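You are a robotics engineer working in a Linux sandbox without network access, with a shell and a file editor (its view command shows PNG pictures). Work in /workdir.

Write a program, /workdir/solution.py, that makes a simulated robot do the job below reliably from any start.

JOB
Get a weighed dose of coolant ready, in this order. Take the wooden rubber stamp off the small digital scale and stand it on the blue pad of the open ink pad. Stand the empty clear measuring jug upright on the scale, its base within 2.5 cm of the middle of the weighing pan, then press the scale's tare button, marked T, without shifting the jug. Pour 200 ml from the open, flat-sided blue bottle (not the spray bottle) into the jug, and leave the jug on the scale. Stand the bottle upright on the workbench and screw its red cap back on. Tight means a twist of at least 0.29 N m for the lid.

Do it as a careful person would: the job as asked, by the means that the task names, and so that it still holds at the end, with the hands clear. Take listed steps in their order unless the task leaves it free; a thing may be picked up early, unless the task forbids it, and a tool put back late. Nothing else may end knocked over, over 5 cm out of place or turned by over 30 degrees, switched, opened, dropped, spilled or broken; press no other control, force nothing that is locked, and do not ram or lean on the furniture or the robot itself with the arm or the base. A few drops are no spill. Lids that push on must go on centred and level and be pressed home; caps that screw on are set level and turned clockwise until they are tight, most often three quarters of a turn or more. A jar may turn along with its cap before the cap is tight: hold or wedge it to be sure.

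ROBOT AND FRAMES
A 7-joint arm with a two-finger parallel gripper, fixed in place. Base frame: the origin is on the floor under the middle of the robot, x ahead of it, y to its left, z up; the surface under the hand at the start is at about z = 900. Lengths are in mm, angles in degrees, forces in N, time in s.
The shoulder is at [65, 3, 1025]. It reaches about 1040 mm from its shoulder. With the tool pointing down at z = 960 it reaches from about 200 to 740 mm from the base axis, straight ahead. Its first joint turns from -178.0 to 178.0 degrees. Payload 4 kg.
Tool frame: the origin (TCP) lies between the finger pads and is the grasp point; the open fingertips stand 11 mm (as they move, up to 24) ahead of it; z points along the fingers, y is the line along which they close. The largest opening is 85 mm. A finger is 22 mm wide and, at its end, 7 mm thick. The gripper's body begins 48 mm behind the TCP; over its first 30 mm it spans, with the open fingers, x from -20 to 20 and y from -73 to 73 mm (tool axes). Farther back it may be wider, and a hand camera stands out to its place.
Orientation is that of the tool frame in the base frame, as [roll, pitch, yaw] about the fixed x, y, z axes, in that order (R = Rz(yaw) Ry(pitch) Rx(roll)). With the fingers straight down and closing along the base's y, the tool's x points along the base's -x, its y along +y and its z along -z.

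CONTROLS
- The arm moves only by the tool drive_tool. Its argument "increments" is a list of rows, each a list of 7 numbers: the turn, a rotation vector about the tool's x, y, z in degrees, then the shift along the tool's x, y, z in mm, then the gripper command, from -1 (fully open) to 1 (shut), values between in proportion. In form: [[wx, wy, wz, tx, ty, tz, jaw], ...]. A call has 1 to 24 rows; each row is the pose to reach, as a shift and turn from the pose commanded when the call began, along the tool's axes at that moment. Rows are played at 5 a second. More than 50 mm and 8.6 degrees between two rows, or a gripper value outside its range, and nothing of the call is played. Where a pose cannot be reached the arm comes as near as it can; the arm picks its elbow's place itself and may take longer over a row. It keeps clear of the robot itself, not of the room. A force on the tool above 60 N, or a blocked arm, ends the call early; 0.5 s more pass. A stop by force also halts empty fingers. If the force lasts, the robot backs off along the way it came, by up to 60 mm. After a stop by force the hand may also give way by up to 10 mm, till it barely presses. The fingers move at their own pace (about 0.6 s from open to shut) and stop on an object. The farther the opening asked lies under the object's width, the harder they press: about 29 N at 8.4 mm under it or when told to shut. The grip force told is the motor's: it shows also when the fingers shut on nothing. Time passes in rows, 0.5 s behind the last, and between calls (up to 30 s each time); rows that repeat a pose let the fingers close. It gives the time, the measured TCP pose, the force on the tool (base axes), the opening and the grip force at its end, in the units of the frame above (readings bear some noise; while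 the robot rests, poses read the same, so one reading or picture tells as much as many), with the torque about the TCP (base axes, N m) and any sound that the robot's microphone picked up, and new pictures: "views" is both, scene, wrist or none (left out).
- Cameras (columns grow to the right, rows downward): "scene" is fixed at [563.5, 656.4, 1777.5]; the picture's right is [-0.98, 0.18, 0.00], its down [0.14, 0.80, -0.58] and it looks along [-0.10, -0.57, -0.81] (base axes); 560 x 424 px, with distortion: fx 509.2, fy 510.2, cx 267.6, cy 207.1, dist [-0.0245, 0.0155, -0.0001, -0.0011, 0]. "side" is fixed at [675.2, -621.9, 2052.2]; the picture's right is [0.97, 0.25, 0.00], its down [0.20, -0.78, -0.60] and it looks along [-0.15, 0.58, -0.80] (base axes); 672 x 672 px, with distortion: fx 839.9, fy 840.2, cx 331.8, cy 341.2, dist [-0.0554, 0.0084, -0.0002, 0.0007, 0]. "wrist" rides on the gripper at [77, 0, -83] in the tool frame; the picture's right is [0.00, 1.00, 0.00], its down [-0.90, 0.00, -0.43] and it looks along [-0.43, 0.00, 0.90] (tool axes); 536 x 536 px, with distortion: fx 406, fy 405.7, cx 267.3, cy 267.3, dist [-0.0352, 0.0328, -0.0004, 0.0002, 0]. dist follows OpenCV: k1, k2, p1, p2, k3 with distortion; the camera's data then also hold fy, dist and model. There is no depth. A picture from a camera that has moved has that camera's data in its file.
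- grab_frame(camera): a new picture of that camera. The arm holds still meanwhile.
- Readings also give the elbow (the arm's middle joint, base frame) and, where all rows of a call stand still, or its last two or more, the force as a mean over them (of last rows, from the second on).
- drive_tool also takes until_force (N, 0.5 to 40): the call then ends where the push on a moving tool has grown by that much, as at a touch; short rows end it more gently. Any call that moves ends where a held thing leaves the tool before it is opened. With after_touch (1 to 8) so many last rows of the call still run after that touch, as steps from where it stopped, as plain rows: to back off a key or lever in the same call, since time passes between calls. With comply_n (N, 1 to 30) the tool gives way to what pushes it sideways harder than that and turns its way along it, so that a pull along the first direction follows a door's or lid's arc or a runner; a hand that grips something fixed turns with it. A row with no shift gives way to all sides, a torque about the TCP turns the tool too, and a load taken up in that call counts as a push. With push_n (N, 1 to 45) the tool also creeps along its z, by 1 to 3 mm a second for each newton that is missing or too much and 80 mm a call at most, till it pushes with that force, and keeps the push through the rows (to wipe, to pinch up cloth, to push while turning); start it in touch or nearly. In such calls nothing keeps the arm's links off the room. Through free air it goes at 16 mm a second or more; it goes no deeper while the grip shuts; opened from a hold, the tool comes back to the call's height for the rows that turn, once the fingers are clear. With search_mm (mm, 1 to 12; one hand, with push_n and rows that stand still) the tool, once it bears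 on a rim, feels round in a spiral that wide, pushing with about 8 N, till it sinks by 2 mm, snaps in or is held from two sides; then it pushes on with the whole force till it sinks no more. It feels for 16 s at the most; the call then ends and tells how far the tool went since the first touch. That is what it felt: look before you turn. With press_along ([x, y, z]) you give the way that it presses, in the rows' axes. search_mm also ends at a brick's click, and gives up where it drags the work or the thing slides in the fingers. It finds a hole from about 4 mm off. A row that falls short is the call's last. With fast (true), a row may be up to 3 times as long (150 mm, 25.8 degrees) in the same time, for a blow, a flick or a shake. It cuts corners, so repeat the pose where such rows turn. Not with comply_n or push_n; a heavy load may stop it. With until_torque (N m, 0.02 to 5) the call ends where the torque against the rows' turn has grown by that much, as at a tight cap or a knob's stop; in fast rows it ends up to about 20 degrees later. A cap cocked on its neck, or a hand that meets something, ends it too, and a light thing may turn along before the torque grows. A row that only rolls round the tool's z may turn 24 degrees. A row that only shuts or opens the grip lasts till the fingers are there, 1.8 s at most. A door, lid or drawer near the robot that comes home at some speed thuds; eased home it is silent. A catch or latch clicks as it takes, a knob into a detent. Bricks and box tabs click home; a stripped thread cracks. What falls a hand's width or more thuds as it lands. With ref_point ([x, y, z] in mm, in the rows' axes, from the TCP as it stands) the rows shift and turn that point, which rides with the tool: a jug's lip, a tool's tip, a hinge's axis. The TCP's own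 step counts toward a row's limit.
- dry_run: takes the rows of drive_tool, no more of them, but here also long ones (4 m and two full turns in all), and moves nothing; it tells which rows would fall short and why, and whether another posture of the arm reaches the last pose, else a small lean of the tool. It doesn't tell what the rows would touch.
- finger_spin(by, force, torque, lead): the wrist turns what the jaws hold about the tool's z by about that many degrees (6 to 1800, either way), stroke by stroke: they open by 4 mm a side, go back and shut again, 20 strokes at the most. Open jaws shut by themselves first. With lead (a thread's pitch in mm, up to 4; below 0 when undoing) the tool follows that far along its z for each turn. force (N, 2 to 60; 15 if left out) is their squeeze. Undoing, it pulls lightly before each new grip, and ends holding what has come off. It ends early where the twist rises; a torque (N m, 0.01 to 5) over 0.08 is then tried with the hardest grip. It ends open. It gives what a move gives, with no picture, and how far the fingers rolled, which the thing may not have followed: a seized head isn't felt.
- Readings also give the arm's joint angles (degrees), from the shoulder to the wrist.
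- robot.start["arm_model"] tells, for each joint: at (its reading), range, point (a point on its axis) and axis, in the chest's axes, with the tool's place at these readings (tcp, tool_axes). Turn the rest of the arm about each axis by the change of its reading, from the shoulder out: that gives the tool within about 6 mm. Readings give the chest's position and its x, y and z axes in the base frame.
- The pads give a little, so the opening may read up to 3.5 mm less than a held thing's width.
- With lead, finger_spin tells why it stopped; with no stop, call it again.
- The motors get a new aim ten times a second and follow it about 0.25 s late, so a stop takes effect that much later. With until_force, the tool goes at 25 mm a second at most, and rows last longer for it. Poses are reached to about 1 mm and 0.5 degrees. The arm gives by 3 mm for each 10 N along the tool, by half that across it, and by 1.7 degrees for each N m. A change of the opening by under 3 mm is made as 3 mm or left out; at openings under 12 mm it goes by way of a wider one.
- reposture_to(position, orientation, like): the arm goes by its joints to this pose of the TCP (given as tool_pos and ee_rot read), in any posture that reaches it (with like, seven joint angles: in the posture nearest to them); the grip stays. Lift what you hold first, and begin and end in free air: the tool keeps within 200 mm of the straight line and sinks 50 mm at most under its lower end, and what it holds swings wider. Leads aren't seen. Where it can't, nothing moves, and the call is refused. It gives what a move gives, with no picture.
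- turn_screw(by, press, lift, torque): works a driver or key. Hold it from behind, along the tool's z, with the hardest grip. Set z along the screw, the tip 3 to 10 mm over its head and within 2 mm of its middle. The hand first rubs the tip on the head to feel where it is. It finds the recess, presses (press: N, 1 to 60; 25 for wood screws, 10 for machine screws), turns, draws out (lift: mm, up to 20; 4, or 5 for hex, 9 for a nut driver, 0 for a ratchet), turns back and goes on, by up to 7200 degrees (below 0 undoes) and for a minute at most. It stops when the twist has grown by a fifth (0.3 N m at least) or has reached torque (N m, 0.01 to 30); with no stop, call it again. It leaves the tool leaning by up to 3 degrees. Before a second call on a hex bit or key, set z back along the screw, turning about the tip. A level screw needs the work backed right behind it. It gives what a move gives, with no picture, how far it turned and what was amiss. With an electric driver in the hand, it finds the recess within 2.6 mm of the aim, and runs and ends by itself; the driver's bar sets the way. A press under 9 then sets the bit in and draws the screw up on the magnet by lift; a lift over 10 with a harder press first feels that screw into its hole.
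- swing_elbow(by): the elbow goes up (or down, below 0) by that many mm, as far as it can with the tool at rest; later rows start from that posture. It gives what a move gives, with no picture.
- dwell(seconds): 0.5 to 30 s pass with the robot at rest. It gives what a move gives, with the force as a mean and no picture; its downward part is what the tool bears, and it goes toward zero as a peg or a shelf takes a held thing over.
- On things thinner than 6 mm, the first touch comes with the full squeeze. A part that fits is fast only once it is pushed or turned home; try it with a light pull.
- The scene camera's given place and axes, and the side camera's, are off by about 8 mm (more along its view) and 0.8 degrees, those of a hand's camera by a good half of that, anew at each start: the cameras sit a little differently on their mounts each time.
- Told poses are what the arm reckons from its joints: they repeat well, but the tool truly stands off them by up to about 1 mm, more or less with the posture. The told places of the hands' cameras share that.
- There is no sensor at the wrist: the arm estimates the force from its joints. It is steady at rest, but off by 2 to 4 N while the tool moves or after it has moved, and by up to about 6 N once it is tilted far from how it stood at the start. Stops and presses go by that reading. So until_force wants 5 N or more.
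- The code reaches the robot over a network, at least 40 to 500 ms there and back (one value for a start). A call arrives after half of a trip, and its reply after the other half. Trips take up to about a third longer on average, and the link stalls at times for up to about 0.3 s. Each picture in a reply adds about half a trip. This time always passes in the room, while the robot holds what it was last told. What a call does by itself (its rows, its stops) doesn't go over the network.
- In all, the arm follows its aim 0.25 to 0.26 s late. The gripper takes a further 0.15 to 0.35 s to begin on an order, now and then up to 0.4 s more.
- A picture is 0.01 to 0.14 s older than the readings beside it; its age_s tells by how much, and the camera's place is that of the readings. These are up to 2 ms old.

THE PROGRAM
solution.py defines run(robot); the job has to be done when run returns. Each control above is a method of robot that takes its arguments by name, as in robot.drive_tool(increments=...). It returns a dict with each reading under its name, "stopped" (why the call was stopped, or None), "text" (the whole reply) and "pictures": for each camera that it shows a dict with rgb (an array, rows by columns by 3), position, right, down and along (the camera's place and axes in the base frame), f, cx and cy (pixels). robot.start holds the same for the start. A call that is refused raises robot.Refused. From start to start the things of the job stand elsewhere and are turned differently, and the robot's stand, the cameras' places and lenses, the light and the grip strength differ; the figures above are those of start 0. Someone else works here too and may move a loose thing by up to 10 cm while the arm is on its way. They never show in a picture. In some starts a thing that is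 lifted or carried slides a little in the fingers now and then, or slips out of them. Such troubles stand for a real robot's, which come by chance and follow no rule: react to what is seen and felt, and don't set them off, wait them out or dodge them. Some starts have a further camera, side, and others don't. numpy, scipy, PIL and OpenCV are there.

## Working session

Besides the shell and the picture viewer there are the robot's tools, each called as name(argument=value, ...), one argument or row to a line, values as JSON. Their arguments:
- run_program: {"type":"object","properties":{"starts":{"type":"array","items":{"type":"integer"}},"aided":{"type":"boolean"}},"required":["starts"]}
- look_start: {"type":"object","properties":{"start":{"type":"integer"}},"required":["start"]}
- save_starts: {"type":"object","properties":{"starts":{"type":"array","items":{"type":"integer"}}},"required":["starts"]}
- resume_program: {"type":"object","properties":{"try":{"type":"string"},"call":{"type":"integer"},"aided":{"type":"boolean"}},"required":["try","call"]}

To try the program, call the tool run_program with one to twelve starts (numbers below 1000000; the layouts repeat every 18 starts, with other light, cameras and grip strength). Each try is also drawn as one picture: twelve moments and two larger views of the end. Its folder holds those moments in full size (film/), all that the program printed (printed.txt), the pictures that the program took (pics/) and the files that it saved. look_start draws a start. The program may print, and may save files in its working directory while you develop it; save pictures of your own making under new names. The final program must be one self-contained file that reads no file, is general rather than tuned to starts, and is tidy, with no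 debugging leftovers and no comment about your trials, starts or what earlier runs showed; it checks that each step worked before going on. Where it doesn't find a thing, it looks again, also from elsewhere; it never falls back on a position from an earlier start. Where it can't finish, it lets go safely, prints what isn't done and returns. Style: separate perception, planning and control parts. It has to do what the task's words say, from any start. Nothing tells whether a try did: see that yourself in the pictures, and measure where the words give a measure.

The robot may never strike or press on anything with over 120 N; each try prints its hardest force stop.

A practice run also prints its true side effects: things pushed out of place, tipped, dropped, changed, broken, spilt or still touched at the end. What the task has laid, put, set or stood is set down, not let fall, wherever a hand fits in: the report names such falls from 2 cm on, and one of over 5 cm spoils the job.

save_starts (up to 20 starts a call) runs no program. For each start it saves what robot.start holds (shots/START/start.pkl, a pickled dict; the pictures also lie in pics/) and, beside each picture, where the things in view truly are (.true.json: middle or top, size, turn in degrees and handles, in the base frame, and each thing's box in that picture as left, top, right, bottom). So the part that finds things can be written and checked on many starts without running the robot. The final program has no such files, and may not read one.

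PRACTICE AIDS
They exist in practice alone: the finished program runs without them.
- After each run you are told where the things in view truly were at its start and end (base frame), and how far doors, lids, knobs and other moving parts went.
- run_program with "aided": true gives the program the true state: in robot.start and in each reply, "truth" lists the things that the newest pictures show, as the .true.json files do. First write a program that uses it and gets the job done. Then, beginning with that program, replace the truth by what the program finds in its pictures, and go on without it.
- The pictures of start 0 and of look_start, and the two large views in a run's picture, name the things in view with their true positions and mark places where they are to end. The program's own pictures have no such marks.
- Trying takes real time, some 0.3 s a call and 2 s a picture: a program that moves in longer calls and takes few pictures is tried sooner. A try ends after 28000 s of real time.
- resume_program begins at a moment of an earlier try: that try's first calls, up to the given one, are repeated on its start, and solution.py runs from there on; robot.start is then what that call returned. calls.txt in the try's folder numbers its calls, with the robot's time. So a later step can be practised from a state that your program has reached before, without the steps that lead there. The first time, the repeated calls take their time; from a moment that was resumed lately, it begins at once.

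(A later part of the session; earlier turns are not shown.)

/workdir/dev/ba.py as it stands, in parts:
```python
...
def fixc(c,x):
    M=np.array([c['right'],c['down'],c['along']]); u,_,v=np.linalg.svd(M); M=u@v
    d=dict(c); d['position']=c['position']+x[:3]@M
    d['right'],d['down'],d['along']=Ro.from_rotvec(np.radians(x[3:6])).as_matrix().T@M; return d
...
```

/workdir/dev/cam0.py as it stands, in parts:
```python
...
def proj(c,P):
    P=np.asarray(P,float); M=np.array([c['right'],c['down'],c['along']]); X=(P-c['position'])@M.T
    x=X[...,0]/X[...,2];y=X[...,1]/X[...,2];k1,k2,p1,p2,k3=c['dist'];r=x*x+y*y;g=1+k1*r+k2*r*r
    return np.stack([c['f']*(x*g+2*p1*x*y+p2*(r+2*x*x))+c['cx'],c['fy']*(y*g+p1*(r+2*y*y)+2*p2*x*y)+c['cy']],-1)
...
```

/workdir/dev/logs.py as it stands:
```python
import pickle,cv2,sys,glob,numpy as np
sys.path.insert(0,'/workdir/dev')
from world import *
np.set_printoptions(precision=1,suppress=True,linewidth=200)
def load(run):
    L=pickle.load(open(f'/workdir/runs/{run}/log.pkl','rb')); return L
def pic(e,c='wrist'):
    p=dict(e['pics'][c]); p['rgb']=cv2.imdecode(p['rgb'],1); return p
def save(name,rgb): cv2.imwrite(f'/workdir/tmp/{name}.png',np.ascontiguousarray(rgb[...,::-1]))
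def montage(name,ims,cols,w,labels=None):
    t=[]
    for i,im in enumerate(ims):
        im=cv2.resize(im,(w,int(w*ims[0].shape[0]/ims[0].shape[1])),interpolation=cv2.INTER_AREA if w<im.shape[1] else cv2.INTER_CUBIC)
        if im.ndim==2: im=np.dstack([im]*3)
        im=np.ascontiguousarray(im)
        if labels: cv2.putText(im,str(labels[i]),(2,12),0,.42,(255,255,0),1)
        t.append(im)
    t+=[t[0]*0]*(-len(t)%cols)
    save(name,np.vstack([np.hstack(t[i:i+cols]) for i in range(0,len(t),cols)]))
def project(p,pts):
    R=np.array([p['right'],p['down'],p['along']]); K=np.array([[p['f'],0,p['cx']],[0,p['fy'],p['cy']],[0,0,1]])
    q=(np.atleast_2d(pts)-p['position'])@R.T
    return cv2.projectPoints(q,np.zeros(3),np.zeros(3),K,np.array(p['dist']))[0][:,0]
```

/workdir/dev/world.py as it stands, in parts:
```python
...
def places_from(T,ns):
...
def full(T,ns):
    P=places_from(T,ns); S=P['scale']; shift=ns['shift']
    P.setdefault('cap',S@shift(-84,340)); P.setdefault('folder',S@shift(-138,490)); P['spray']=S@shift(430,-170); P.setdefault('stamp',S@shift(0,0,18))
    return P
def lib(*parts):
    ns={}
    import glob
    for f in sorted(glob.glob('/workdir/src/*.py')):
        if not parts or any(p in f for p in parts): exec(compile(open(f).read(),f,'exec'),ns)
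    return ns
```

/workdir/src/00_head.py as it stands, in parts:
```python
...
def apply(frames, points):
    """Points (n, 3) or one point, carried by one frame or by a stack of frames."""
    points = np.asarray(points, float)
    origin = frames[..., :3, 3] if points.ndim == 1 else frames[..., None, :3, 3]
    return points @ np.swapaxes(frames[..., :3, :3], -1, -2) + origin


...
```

```bash
cd /workdir && cat > tmp/t2.py <<'E'
import sys; sys.path.insert(0,'/workdir/dev')
import ba as B
from logs import *
ns=lib(); apply=ns['apply']
def carve(name,xs,ys,zs):
    G=np.stack(np.meshgrid(xs,ys,zs,indexing='ij'),-1); free=np.zeros(G.shape[:3]); n=0
    for s in (1,2,3,5,6):
        L=load(f'012_start{s}'); x=np.load(f'/workdir/tmp/cal{s}.npy')
        for e in L:
            if 'wrist' not in e['pics'] or e['where'].endswith('put_cap_on/look'): continue
            P=places_from(e['T'],ns)
            if name not in P or P[name][2,3]>901: continue
            p=B.fixc(pic(e),x); c=apply(P[name],(0,0,100)); d=(c-p['position'])@p['along']
            if d<150 or d<.7*np.linalg.norm(c-p['position']): continue
            im=np.log(p['rgb']+6.); w=((im[...,0]-im[...,2]>.12)&(im[...,1]>4.3)).astype('f4')
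            u=B.proj(p,apply(P[name],G.reshape(-1,3))).reshape(len(xs),-1,2).astype('f4')
            free+=cv2.remap(w,u[...,0],u[...,1],1).reshape(free.shape); n+=1
    print(n); return free
xs=np.arange(-70,71.);ys=np.arange(-40,41.);zs=np.arange(0,232.,3)
f=carve('bottle',xs,ys,zs); solid=f<2.5
for k in range(0,len(zs)):
    m=solid[:,:,k]
    if m.any() and (zs[k]>135 or k%8==1): i,j=np.nonzero(m); print(zs[k],xs[i].min(),xs[i].max(),ys[j].min(),ys[j].max(),'fill',round(m.sum()/((np.ptp(i)+1)*(np.ptp(j)+1)),2),'diag',(abs(xs[i])+abs(ys[j])).max())
im=lambda a:cv2.resize((255-np.clip(a*30,0,255)).astype('u1'),(282,324))
montage('m',[im(f[:,40,::-1].T),im(f[70,:,::-1].T),im(f[:,:,30].T),im(f[:,:,58].T)],4,282)
E
python tmp/t2.py
```

```text
103
3.0 -55.0 46.0 -17.0 26.0 fill 0.06 diag 70.0
27.0 -58.0 44.0 -15.0 29.0 fill 0.11 diag 72.0
51.0 -59.0 61.0 -17.0 23.0 fill 0.27 diag 73.0
75.0 -61.0 62.0 -19.0 23.0 fill 0.63 diag 74.0
99.0 -61.0 61.0 -25.0 28.0 fill 0.77 diag 74.0
123.0 -60.0 60.0 -27.0 29.0 fill 0.88 diag 75.0
138.0 -59.0 59.0 -28.0 28.0 fill 0.91 diag 75.0
141.0 -59.0 58.0 -27.0 28.0 fill 0.92 diag 75.0
144.0 -59.0 58.0 -27.0 28.0 fill 0.91 diag 74.0
147.0 -58.0 58.0 -27.0 27.0 fill 0.91 diag 74.0
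150.0 -58.0 57.0 -26.0 27.0 fill 0.92 diag 73.0
153.0 -57.0 56.0 -26.0 27.0 fill 0.91 diag 72.0
156.0 -56.0 55.0 -25.0 26.0 fill 0.92 diag 71.0
159.0 -54.0 53.0 -25.0 26.0 fill 0.91 diag 69.0
162.0 -52.0 51.0 -24.0 26.0 fill 0.91 diag 67.0
165.0 -50.0 49.0 -24.0 25.0 fill 0.92 diag 65.0
168.0 -49.0 47.0 -24.0 25.0 fill 0.89 diag 62.0
171.0 -47.0 45.0 -23.0 24.0 fill 0.9 diag 60.0
174.0 -46.0 43.0 -23.0 24.0 fill 0.87 diag 58.0
177.0 -44.0 41.0 -22.0 23.0 fill 0.88 diag 55.0
180.0 -42.0 39.0 -22.0 23.0 fill 0.86 diag 53.0
183.0 -41.0 37.0 -21.0 22.0 fill 0.86 diag 51.0
186.0 -39.0 36.0 -21.0 22.0 fill 0.81 diag 48.0
189.0 -37.0 34.0 -20.0 21.0 fill 0.83 diag 46.0
192.0 -35.0 32.0 -19.0 20.0 fill 0.83 diag 44.0
195.0 -33.0 30.0 -19.0 20.0 fill 0.8 diag 41.0
198.0 -31.0 28.0 -18.0 19.0 fill 0.81 diag 39.0
201.0 -29.0 26.0 -18.0 19.0 fill 0.77 diag 36.0
204.0 -25.0 24.0 -17.0 18.0 fill 0.79 diag 33.0
207.0 -22.0 21.0 -16.0 17.0 fill 0.8 diag 30.0
210.0 -20.0 18.0 -15.0 17.0 fill 0.78 diag 32.0
213.0 -18.0 14.0 -14.0 16.0 fill 0.78 diag 25.0
216.0 -16.0 10.0 -12.0 15.0 fill 0.77 diag 23.0
219.0 -14.0 6.0 -11.0 13.0 fill 0.74 diag 24.0
222.0 -12.0 3.0 -9.0 12.0 fill 0.54 diag 23.0
225.0 -10.0 -6.0 -1.0 11.0 fill 0.55 diag 20.0
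```

```bash
cd /workdir && python - <<'E'
import sys; sys.path.insert(0,'/workdir/dev')
from logs import *
ims=[];lab=[]
L=load('012_start3')
for i,e in enumerate(L):
    if 'survey' not in e['where'] and 'wrist' in e['pics'] and 'weigh' not in e['where'] and i>0 and i<163 and not (L[i-1]['pics']): ims.append(pic(e)['rgb']); lab.append(str(i)+' '+e['where'].split('/')[-2])
print(len(ims)); montage('m',ims,8,200,lab)
E
```

```text
34
```

View /workdir/tmp/m.png

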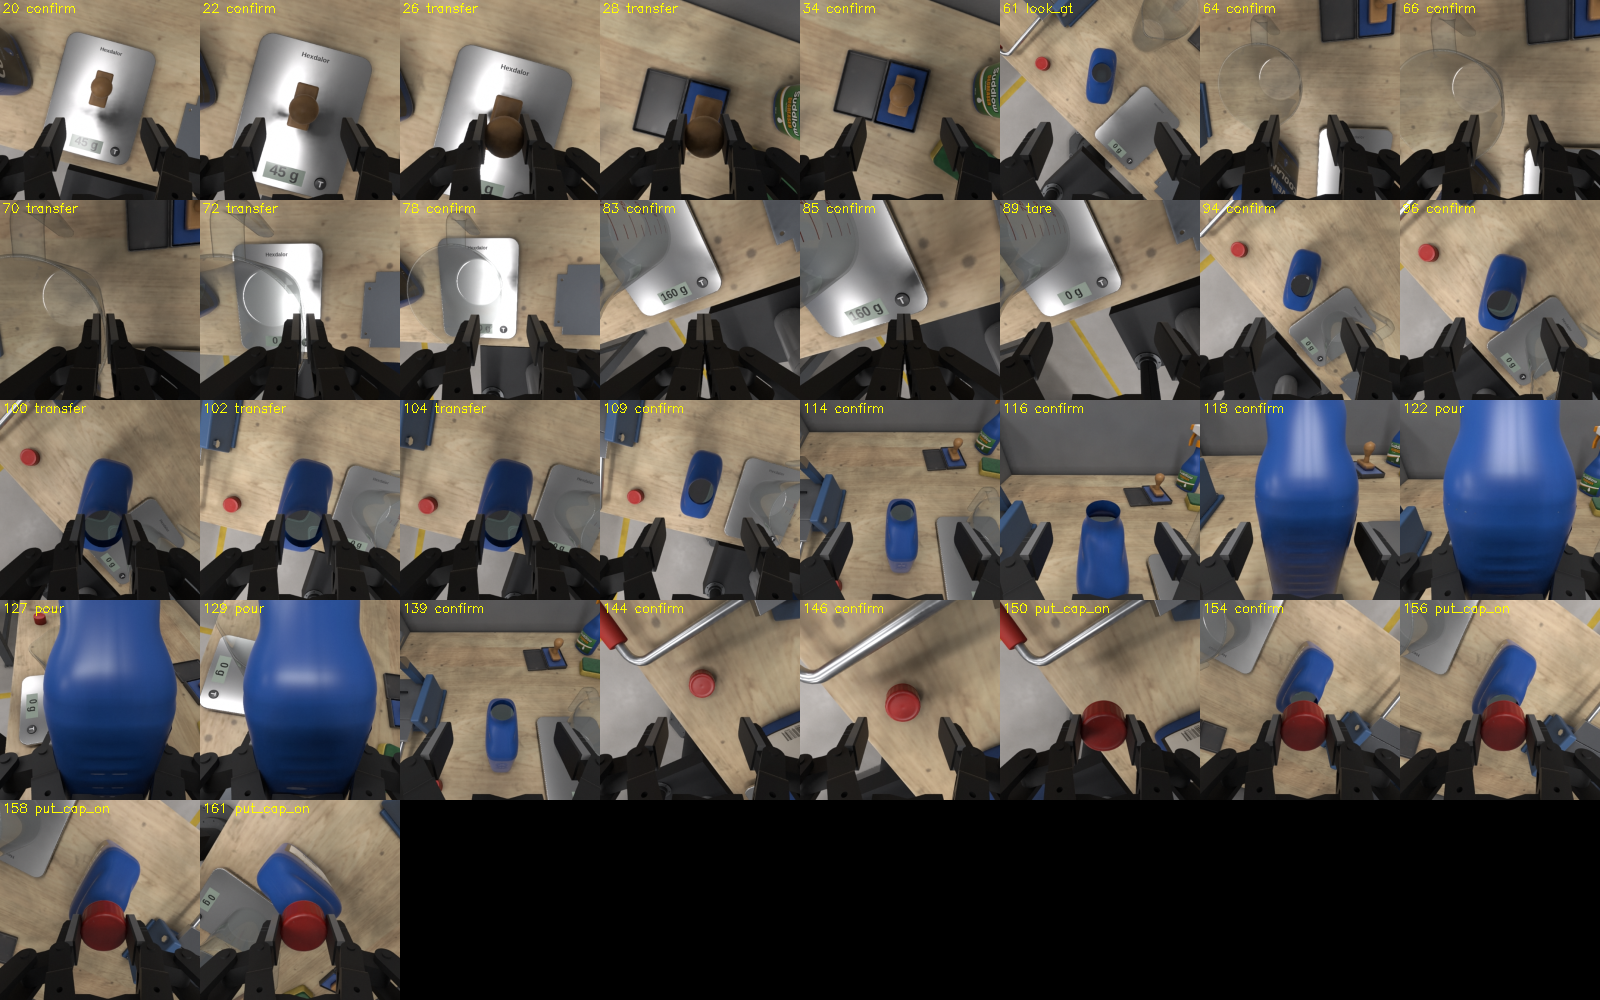

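```bash
cd /workdir && cat > tmp/t3.py <<'E'
import sys; sys.path.insert(0,'/workdir/dev')
import ba as B, cam0
from logs import *
from truth import *
ns=lib(); apply=ns['apply']
x=np.load('/workdir/tmp/cal0.npy')
S=[c for c in cam0.load('007') if c['cam']=='wrist']+[c for c in cam0.load('002') if c['cam']=='wrist']
montage('m',[c['rgb'] for c in S],8,180,list(range(len(S)))); print(S[0].keys())
E
python tmp/t3.py
```

```text
dict_keys(['position', 'right', 'down', 'along', 'f', 'cx', 'cy', 'fy', 'dist', 'model', 'age_s', 'rgb', 'p', 'R', 'cam', 'tag', 'T', 'q', 'gap'])
```

View /workdir/tmp/m.png

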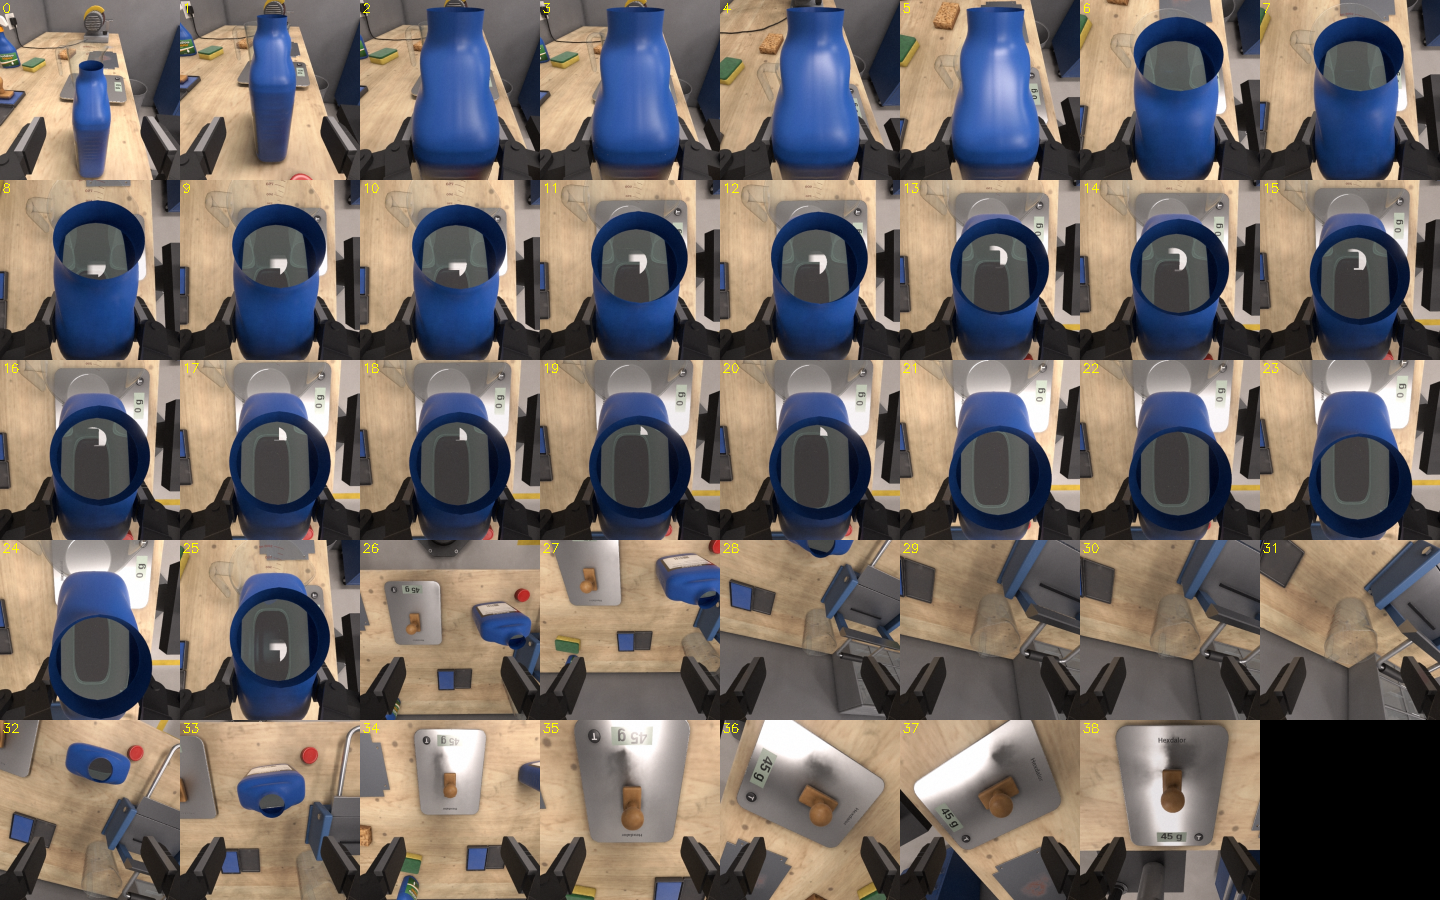

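```bash
cd /workdir && cat > tmp/t3.py <<'E'
import sys; sys.path.insert(0,'/workdir/dev')
import ba as B, cam0
from logs import *
from scipy.spatial.transform import Rotation
ns=lib(); apply=ns['apply']; ims=[]
def corners(rgb):
    im=np.log(cv2.GaussianBlur(rgb,(0,0),1.5)+6.); m=((im[...,0]-im[...,2])<-.3).astype('u1')
    n,l=cv2.connectedComponents(m); m=(l==l[20,268]).astype('u1')|(l==l[250,268]); ims.append((m*255).astype('u1'))
    return [(r,int(np.nonzero(m[r])[0][0]),535-int(np.nonzero(m[r])[0][-1])) for r in(0,40,80,120,160,200,400)]
for s in range(1,7):
    L=load(f'012_start{s}')
    for e in L:
        if e['where']=='dev_run/pour/look':
            r=e['rep']; R=Rotation.from_euler('xyz',r['ee_rot'],degrees=True).as_matrix(); t=e['T']['coolant bottle']
            o=(R.T@(np.array(t['centre'])-r['tool_pos']),t['tilt'],round(np.degrees(np.arccos((R@ns['BODY_GRIP'][2,:3])[2])),1)); last=e
    print(s,*o,corners(pic(last)['rgb']))
for c in cam0.load('008')[10::3]:
    if c['cam']=='wrist':
        t=c['T']['coolant bottle']; print(c['R'].T@(np.array(t['centre'])-c['p']),t['tilt'],round(np.degrees(np.arccos((c['R']@ns['BODY_GRIP'][2,:3])[2])),1))
E
python tmp/t3.py
```

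```text
1 [21.3 -0.1 12. ] 42 42.0 [(0, 69, 111), (40, 63, 106), (80, 49, 89), (120, 31, 72), (160, 13, 57), (200, 4, 49), (400, 34, 77)]
2 [21.5 -0.5 11.8] 42 42.2 [(0, 116, 61), (40, 116, 63), (80, 109, 56), (120, 92, 40), (160, 76, 23), (200, 63, 9), (400, 69, 17)]
3 [21.4 -0.3 11.2] 42 42.1 [(0, 158, 108), (40, 161, 109), (80, 161, 108), (120, 145, 94), (160, 129, 78), (200, 119, 67), (400, 141, 94)]
4 [21.  -0.8 11.9] 41 42.1 [(0, 31, 134), (40, 24, 128), (80, 9, 112), (120, 0, 96), (160, 0, 84), (200, 0, 77), (400, 3, 101)]
5 [20.9 -0.5 11.8] 42 41.9 [(0, 114, 84), (40, 115, 84), (80, 109, 74), (120, 94, 57), (160, 79, 42), (200, 68, 29), (400, 86, 45)]
6 [21.5 -0.8 12.5] 42 42.0 [(0, 116, 136), (40, 116, 136), (80, 118, 139), (120, 112, 132), (160, 96, 115), (200, 82, 101), (400, 92, 112)]
[21.5  0.1 12.5] 59 59.0
[21.7 -0.2 12.3] 62 61.6
[21.7  0.2 12. ] 67 66.5
[21.1 -0.2 11.5] 69 68.8
[21.7  0.1 11.9] 73 72.9
[21.9 -0.1 12.1] 75 74.4
[21.7  0.6 12.2] 55 54.7
```

```bash
cd /workdir && cat > tmp/t3.py <<'E'
import sys; sys.path.insert(0,'/workdir/dev')
import ba as B, cam0
from logs import *
from scipy.spatial.transform import Rotation
np.set_printoptions(precision=2)
ns=lib(); apply=ns['apply']; ims=[]; lab=[]
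c=cam0.load('008')[-1]; print(c['T']['coolant bottle'],c['T']['measuring jug'], list(c['T']))
for s in range(1,7):
    L=load(f'012_start{s}'); x=np.load(f'/workdir/tmp/cal{s}.npy'); D=[]; got={}
    for i,e in enumerate(L):
        if 'wrist' in e['pics']:
            r=e['rep']; R=Rotation.from_euler('xyz',r['ee_rot'],degrees=True).as_matrix(); p=e['pics']['wrist']
            D.append([*R.T@(p['position']-r['tool_pos']),*np.degrees(R.T@p['right'])[[0,2]]])
            P=places_from(e['T'],ns); u=project(p,apply(P['jug'],(10,0,72)))[0]; d=np.linalg.norm(apply(P['jug'],(0,0,72))-p['position'])
            key='a' if 'look_round' in e['where'] else 'b' if 'move_jug/transfer/take' in e['where'] else 'c' if e['where'].endswith('move_jug/transfer/confirm/look') else 'd' if e['where'].endswith('tare/look') else None
            off=np.abs(u-[268,220]).max() if key=='a' else -i if key=='c' else -d
            if key and (key not in got or off<got[key][0]):
                sz=min(536,int(260*406/d)); got[key]=(off,cv2.getRectSubPix(pic(e)['rgb'],(sz,sz),tuple(np.clip(u,sz/2,536-sz/2))),i)
    print(s,np.mean(D,0),np.std(D,0))
    for k in 'abcd': ims.append(got[k][1]); lab.append((s,got[k][2]))
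o=[i*4+j for j in range(4) for i in range(6)]
montage('m',[ims[i] for i in o],6,262,[lab[i] for i in o])
E
python tmp/t3.py; grep -ri "oil" runs/008_start0/*.txt | head -5 | cut -c1-300
```

```text
{'name': 'coolant bottle', 'centre': [441.0, 35.0, 1111.0], 'size': [117.0, 58.0, 223.0], 'yaw': 123.0, 'tilt': 55, 'foot_top_z': [996.0, 1227.0]} {'name': 'measuring jug', 'centre': [490.0, -71.0, 990.0], 'size': [173.0, 120.0, 145.0], 'yaw': -5.0, 'tilt': 0, 'foot_top_z': [918.0, 1063.0], 'handles': [[570.0, -78.0, 998.0]]} ['rubber stamp', 'ink', 'measuring jug', 'bench scale pan', 'bench scale tare button', 'coolant bottle', 'workbench top', 'lid', 'folder clamp', 'folder bending handle', 'bench scale', 'ink pad']
1 [ 76.41   0.17 -82.93   0.01   0.01] [0.6  0.68 0.37 0.04 0.04]
2 [ 77.17  -0.05 -82.67   0.06   0.01] [0.57 0.57 0.27 0.05 0.06]
3 [ 76.62  -0.68 -82.94  -0.07   0.06] [0.51 0.65 0.35 0.05 0.09]
4 [ 77.25  -0.02 -82.53  -0.    -0.  ] [0.72 0.77 0.31 0.06 0.07]
5 [ 76.75   0.41 -82.97  -0.03   0.01] [0.59 0.57 0.39 0.03 0.04]
6 [ 77.18  -0.35 -82.55   0.03   0.03] [0.64 0.76 0.38 0.09 0.06]
```

View /workdir/tmp/m.png

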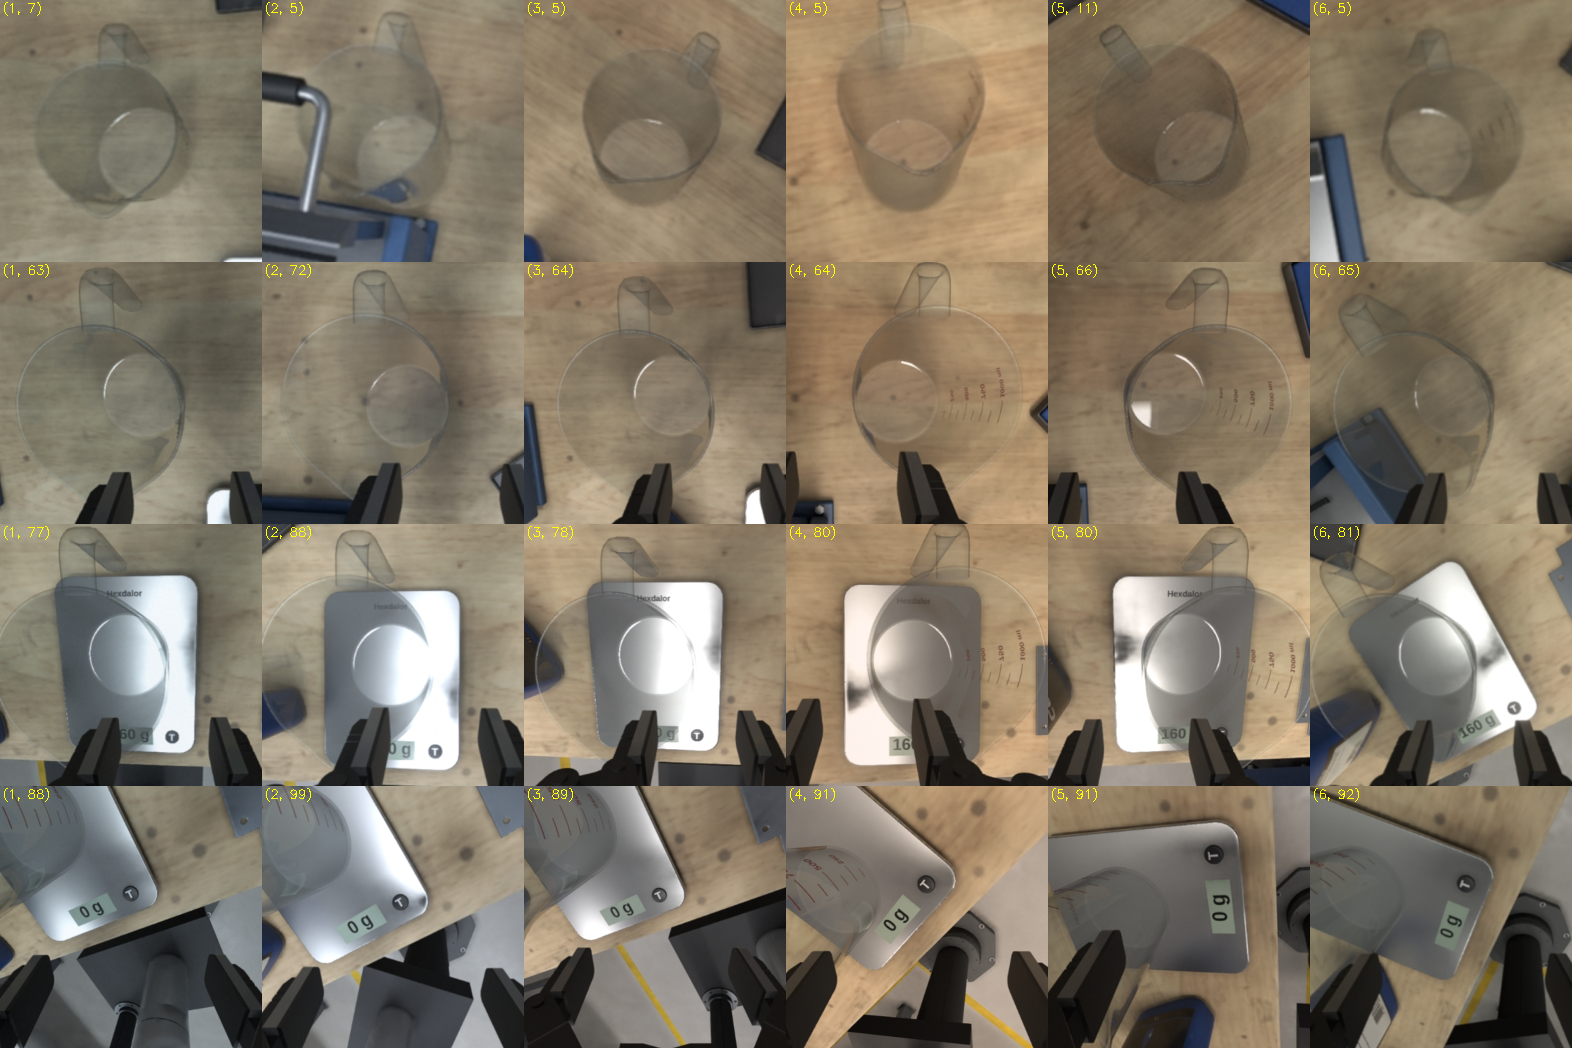

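```bash
cd /workdir && cat > tmp/t3.py <<'E'
import sys; sys.path.insert(0,'/workdir/dev')
import ba as B, cam0
from logs import *
ns=lib(); apply=ns['apply']; ims=[]; lab=[]
V=[]
for s in (1,2,3,5,6):
    L=load(f'012_start{s}'); x=np.load(f'/workdir/tmp/cal{s}.npy')
    for i,e in enumerate(L):
        if 'wrist' in e['pics'] and ('confirm' in e['where'] or 'look_at' in e['where']):
            p=B.fixc(pic(e),x); g=cv2.GaussianBlur(np.log(p['rgb']+6.).astype('f4'),(0,0),.9); m=np.sqrt((cv2.Sobel(g,-1,1,0)**2+cv2.Sobel(g,-1,0,1)**2).mean(2))/8
            p['rgb']=m/(m+.02); V.append((p,places_from(e['T'],ns),e['where']))
def avg(name,pts,key=''):
    a=0;n=0
    for p,P,w in V:
        if name not in P or key not in w: continue
        c=P[name][:3,3]; d=(c-p['position'])@p['along']
        if d<.8*np.linalg.norm(c-p['position']) or d>520: continue
        u=B.proj(p,apply(P[name],pts.reshape(-1,3))).reshape(*pts.shape[:2],2).astype('f4')
        a=a+cv2.remap(p['rgb'],u,None,1); n=n+cv2.remap(p['rgb']*0+1,u,None,1)
    a=a/(n+.01); return np.clip((a-np.percentile(a,5))/(np.percentile(a,99.7)-np.percentile(a,5))*255,0,255).astype('u1')
def grid(im,half):
    im=np.dstack([im]*3); k=200/half
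    for t in range(-100,101,20 if half>60 else 10):
        for u in range(-100,101,20 if half>60 else 10):
            cv2.circle(im,(int(200+t*k),int(200+u*k)),1 if t or u else 3,(255,0,0),-1)
    return im
for name,z,half,key in [('jug',145,120,'jug'),('jug',128,120,'jug'),('jug',5,120,'jug'),('scale',18,140,''),('pad',14,120,''),('stamp',20,50,'stamp'),('cap',22,50,'cap'),('bottle',210,50,'')]:
    X,Y=np.meshgrid(*[(np.arange(400)-200)*half/200]*2); ims.append(grid(avg(name,np.stack([X,Y,0*X+z],-1),key),half)); lab.append((name,z))
montage('m',ims,4,400,lab)
# radial profiles r-z
ims=[]
for name,R,Z,key in[('jug',np.arange(30,75,.5),np.arange(-10,160,1.),''),('bottle',np.arange(8,30,.25),np.arange(190,232,.5),''),('cap',np.arange(8,30,.25),np.arange(-5,37,.5),'take')]:
    r,z=np.meshgrid(R,Z); A=np.radians(np.arange(-110,111,20) if name=='jug' else np.arange(0,360,30))
    a=avg(name,np.concatenate([np.stack([r*np.cos(t),r*np.sin(t),z],-1) for t in A]),key).reshape(len(A),*r.shape).mean(0)
    from scipy.ndimage import maximum_filter
    k=np.argwhere((a==maximum_filter(a,7))); k=sorted(k,key=lambda q:-a[tuple(q)])[:5]; print(name,[(R[j],Z[i],round(a[i,j])) for i,j in k])
E
python tmp/t3.py | sed 's/np.float64//g'
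```

```text
jug [((58.0), (145.0), 222), ((48.0), (4.0), 216), ((58.0), (123.0), 142), ((56.5), (110.0), 142), ((54.5), (70.0), 134)]
bottle [((17.0), (209.0), 243), ((17.25), (199.5), 215), ((13.75), (226.0), 118), ((8.0), (227.0), 82), ((28.5), (199.0), 69)]
cap [((18.25), (21.0), 242), ((21.25), (11.0), 209), ((20.5), (5.0), 202), ((20.25), (3.0), 202), ((29.5), (33.0), 52)]
```

View /workdir/tmp/m.png

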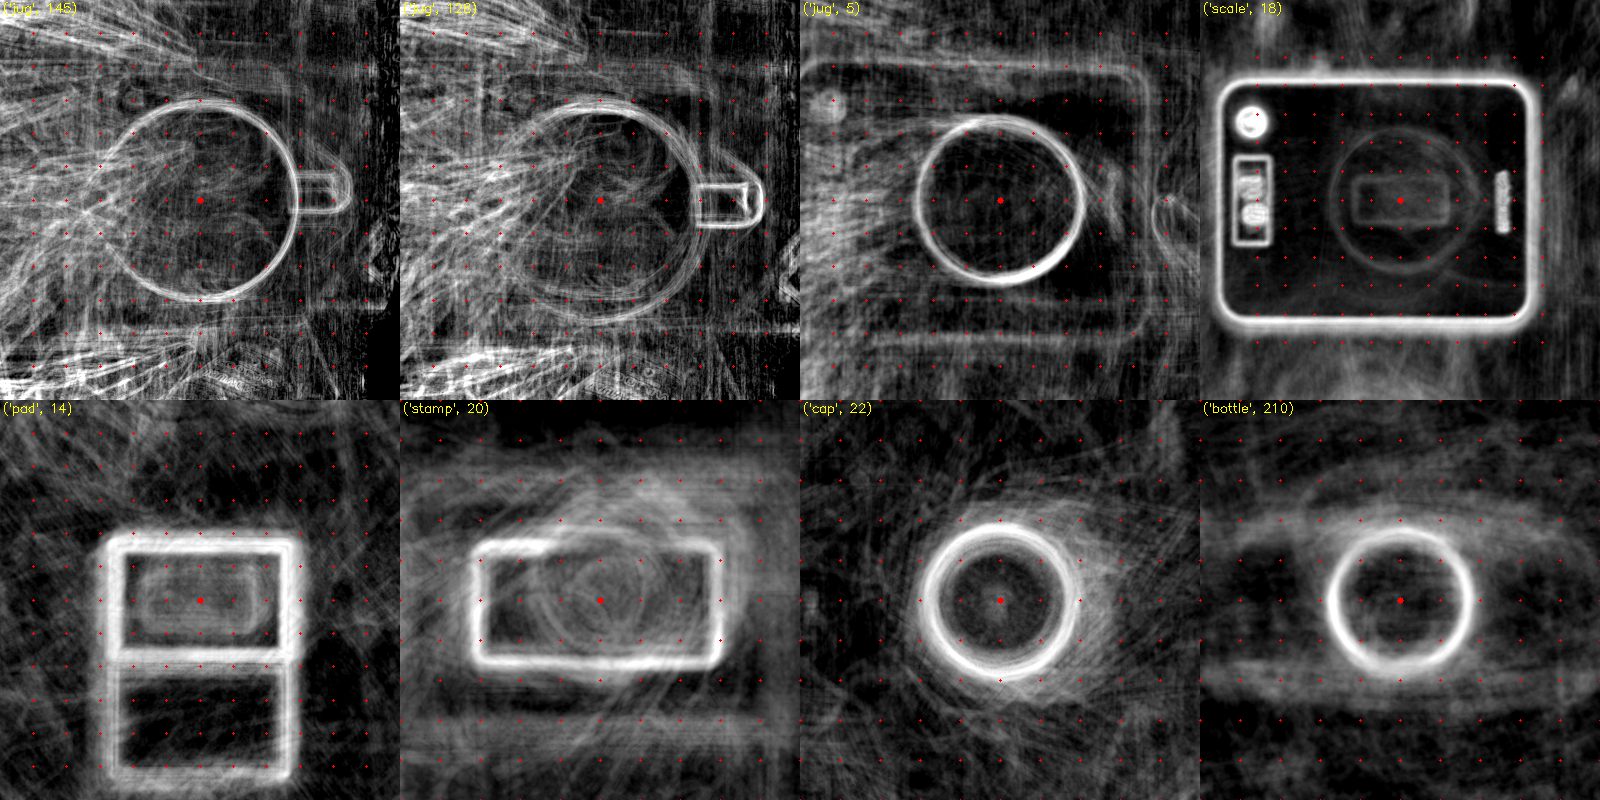

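```bash
cd /workdir && cat > tmp/t3.py <<'E'
import sys; sys.path.insert(0,'/workdir/dev')
import ba as B, cam0
from logs import *
ns=lib(); apply=ns['apply']; ims=[]; lab=[]
V=[]
for s in (1,2,3,4,5,6):
    L=load(f'012_start{s}'); x=np.load(f'/workdir/tmp/cal{s}.npy')
    for i,e in enumerate(L):
        if 'wrist' in e['pics'] and ('look_round' in e['where'] or 'look_at' in e['where'] or i==0):
            p=B.fixc(pic(e),x); V.append((p,full(L[20]['T'],ns)))
def med(name,pts):
    A=[]
    for p,P in V:
        u=B.proj(p,apply(P[name],pts.reshape(-1,3))).reshape(*pts.shape[:2],2).astype('f4')
        im=p['rgb'].astype('f4'); im[330:,:150]=np.nan; im[330:,386:]=np.nan
        a=cv2.remap(im,u,None,1,borderValue=(np.nan,)*3)
        if np.isfinite(a).mean()>.2: A.append(a)
    return np.nan_to_num(np.nanmean(A,0)).astype('u1')
def grid(im,half,st):
    k=200/half
    for t in range(-400,401,st):
        for u in range(-400,401,st): cv2.circle(im,(int(200+t*k),int(200+u*k)),1 if t or u else 3,(255,255,0),-1)
    return im
for name,cx,z,half,st in [('folder',60,48,120,20),('folder',250,92,200,50),('folder',330,150,120,20),('folder',330,180,120,20),('folder',330,200,120,20),('spray',0,20,120,20),('spray',0,120,120,20),('spray',0,225,120,20)]:
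    X,Y=np.meshgrid(*[(np.arange(400)-200)*half/200]*2); ims.append(grid(med(name,np.stack([X+cx,Y,0*X+z],-1)),half,st)); lab.append((name,cx,z,st))
montage('m',ims,4,400,lab)
E
python tmp/t3.py 2>/dev/null
```

```text
(no output)
```

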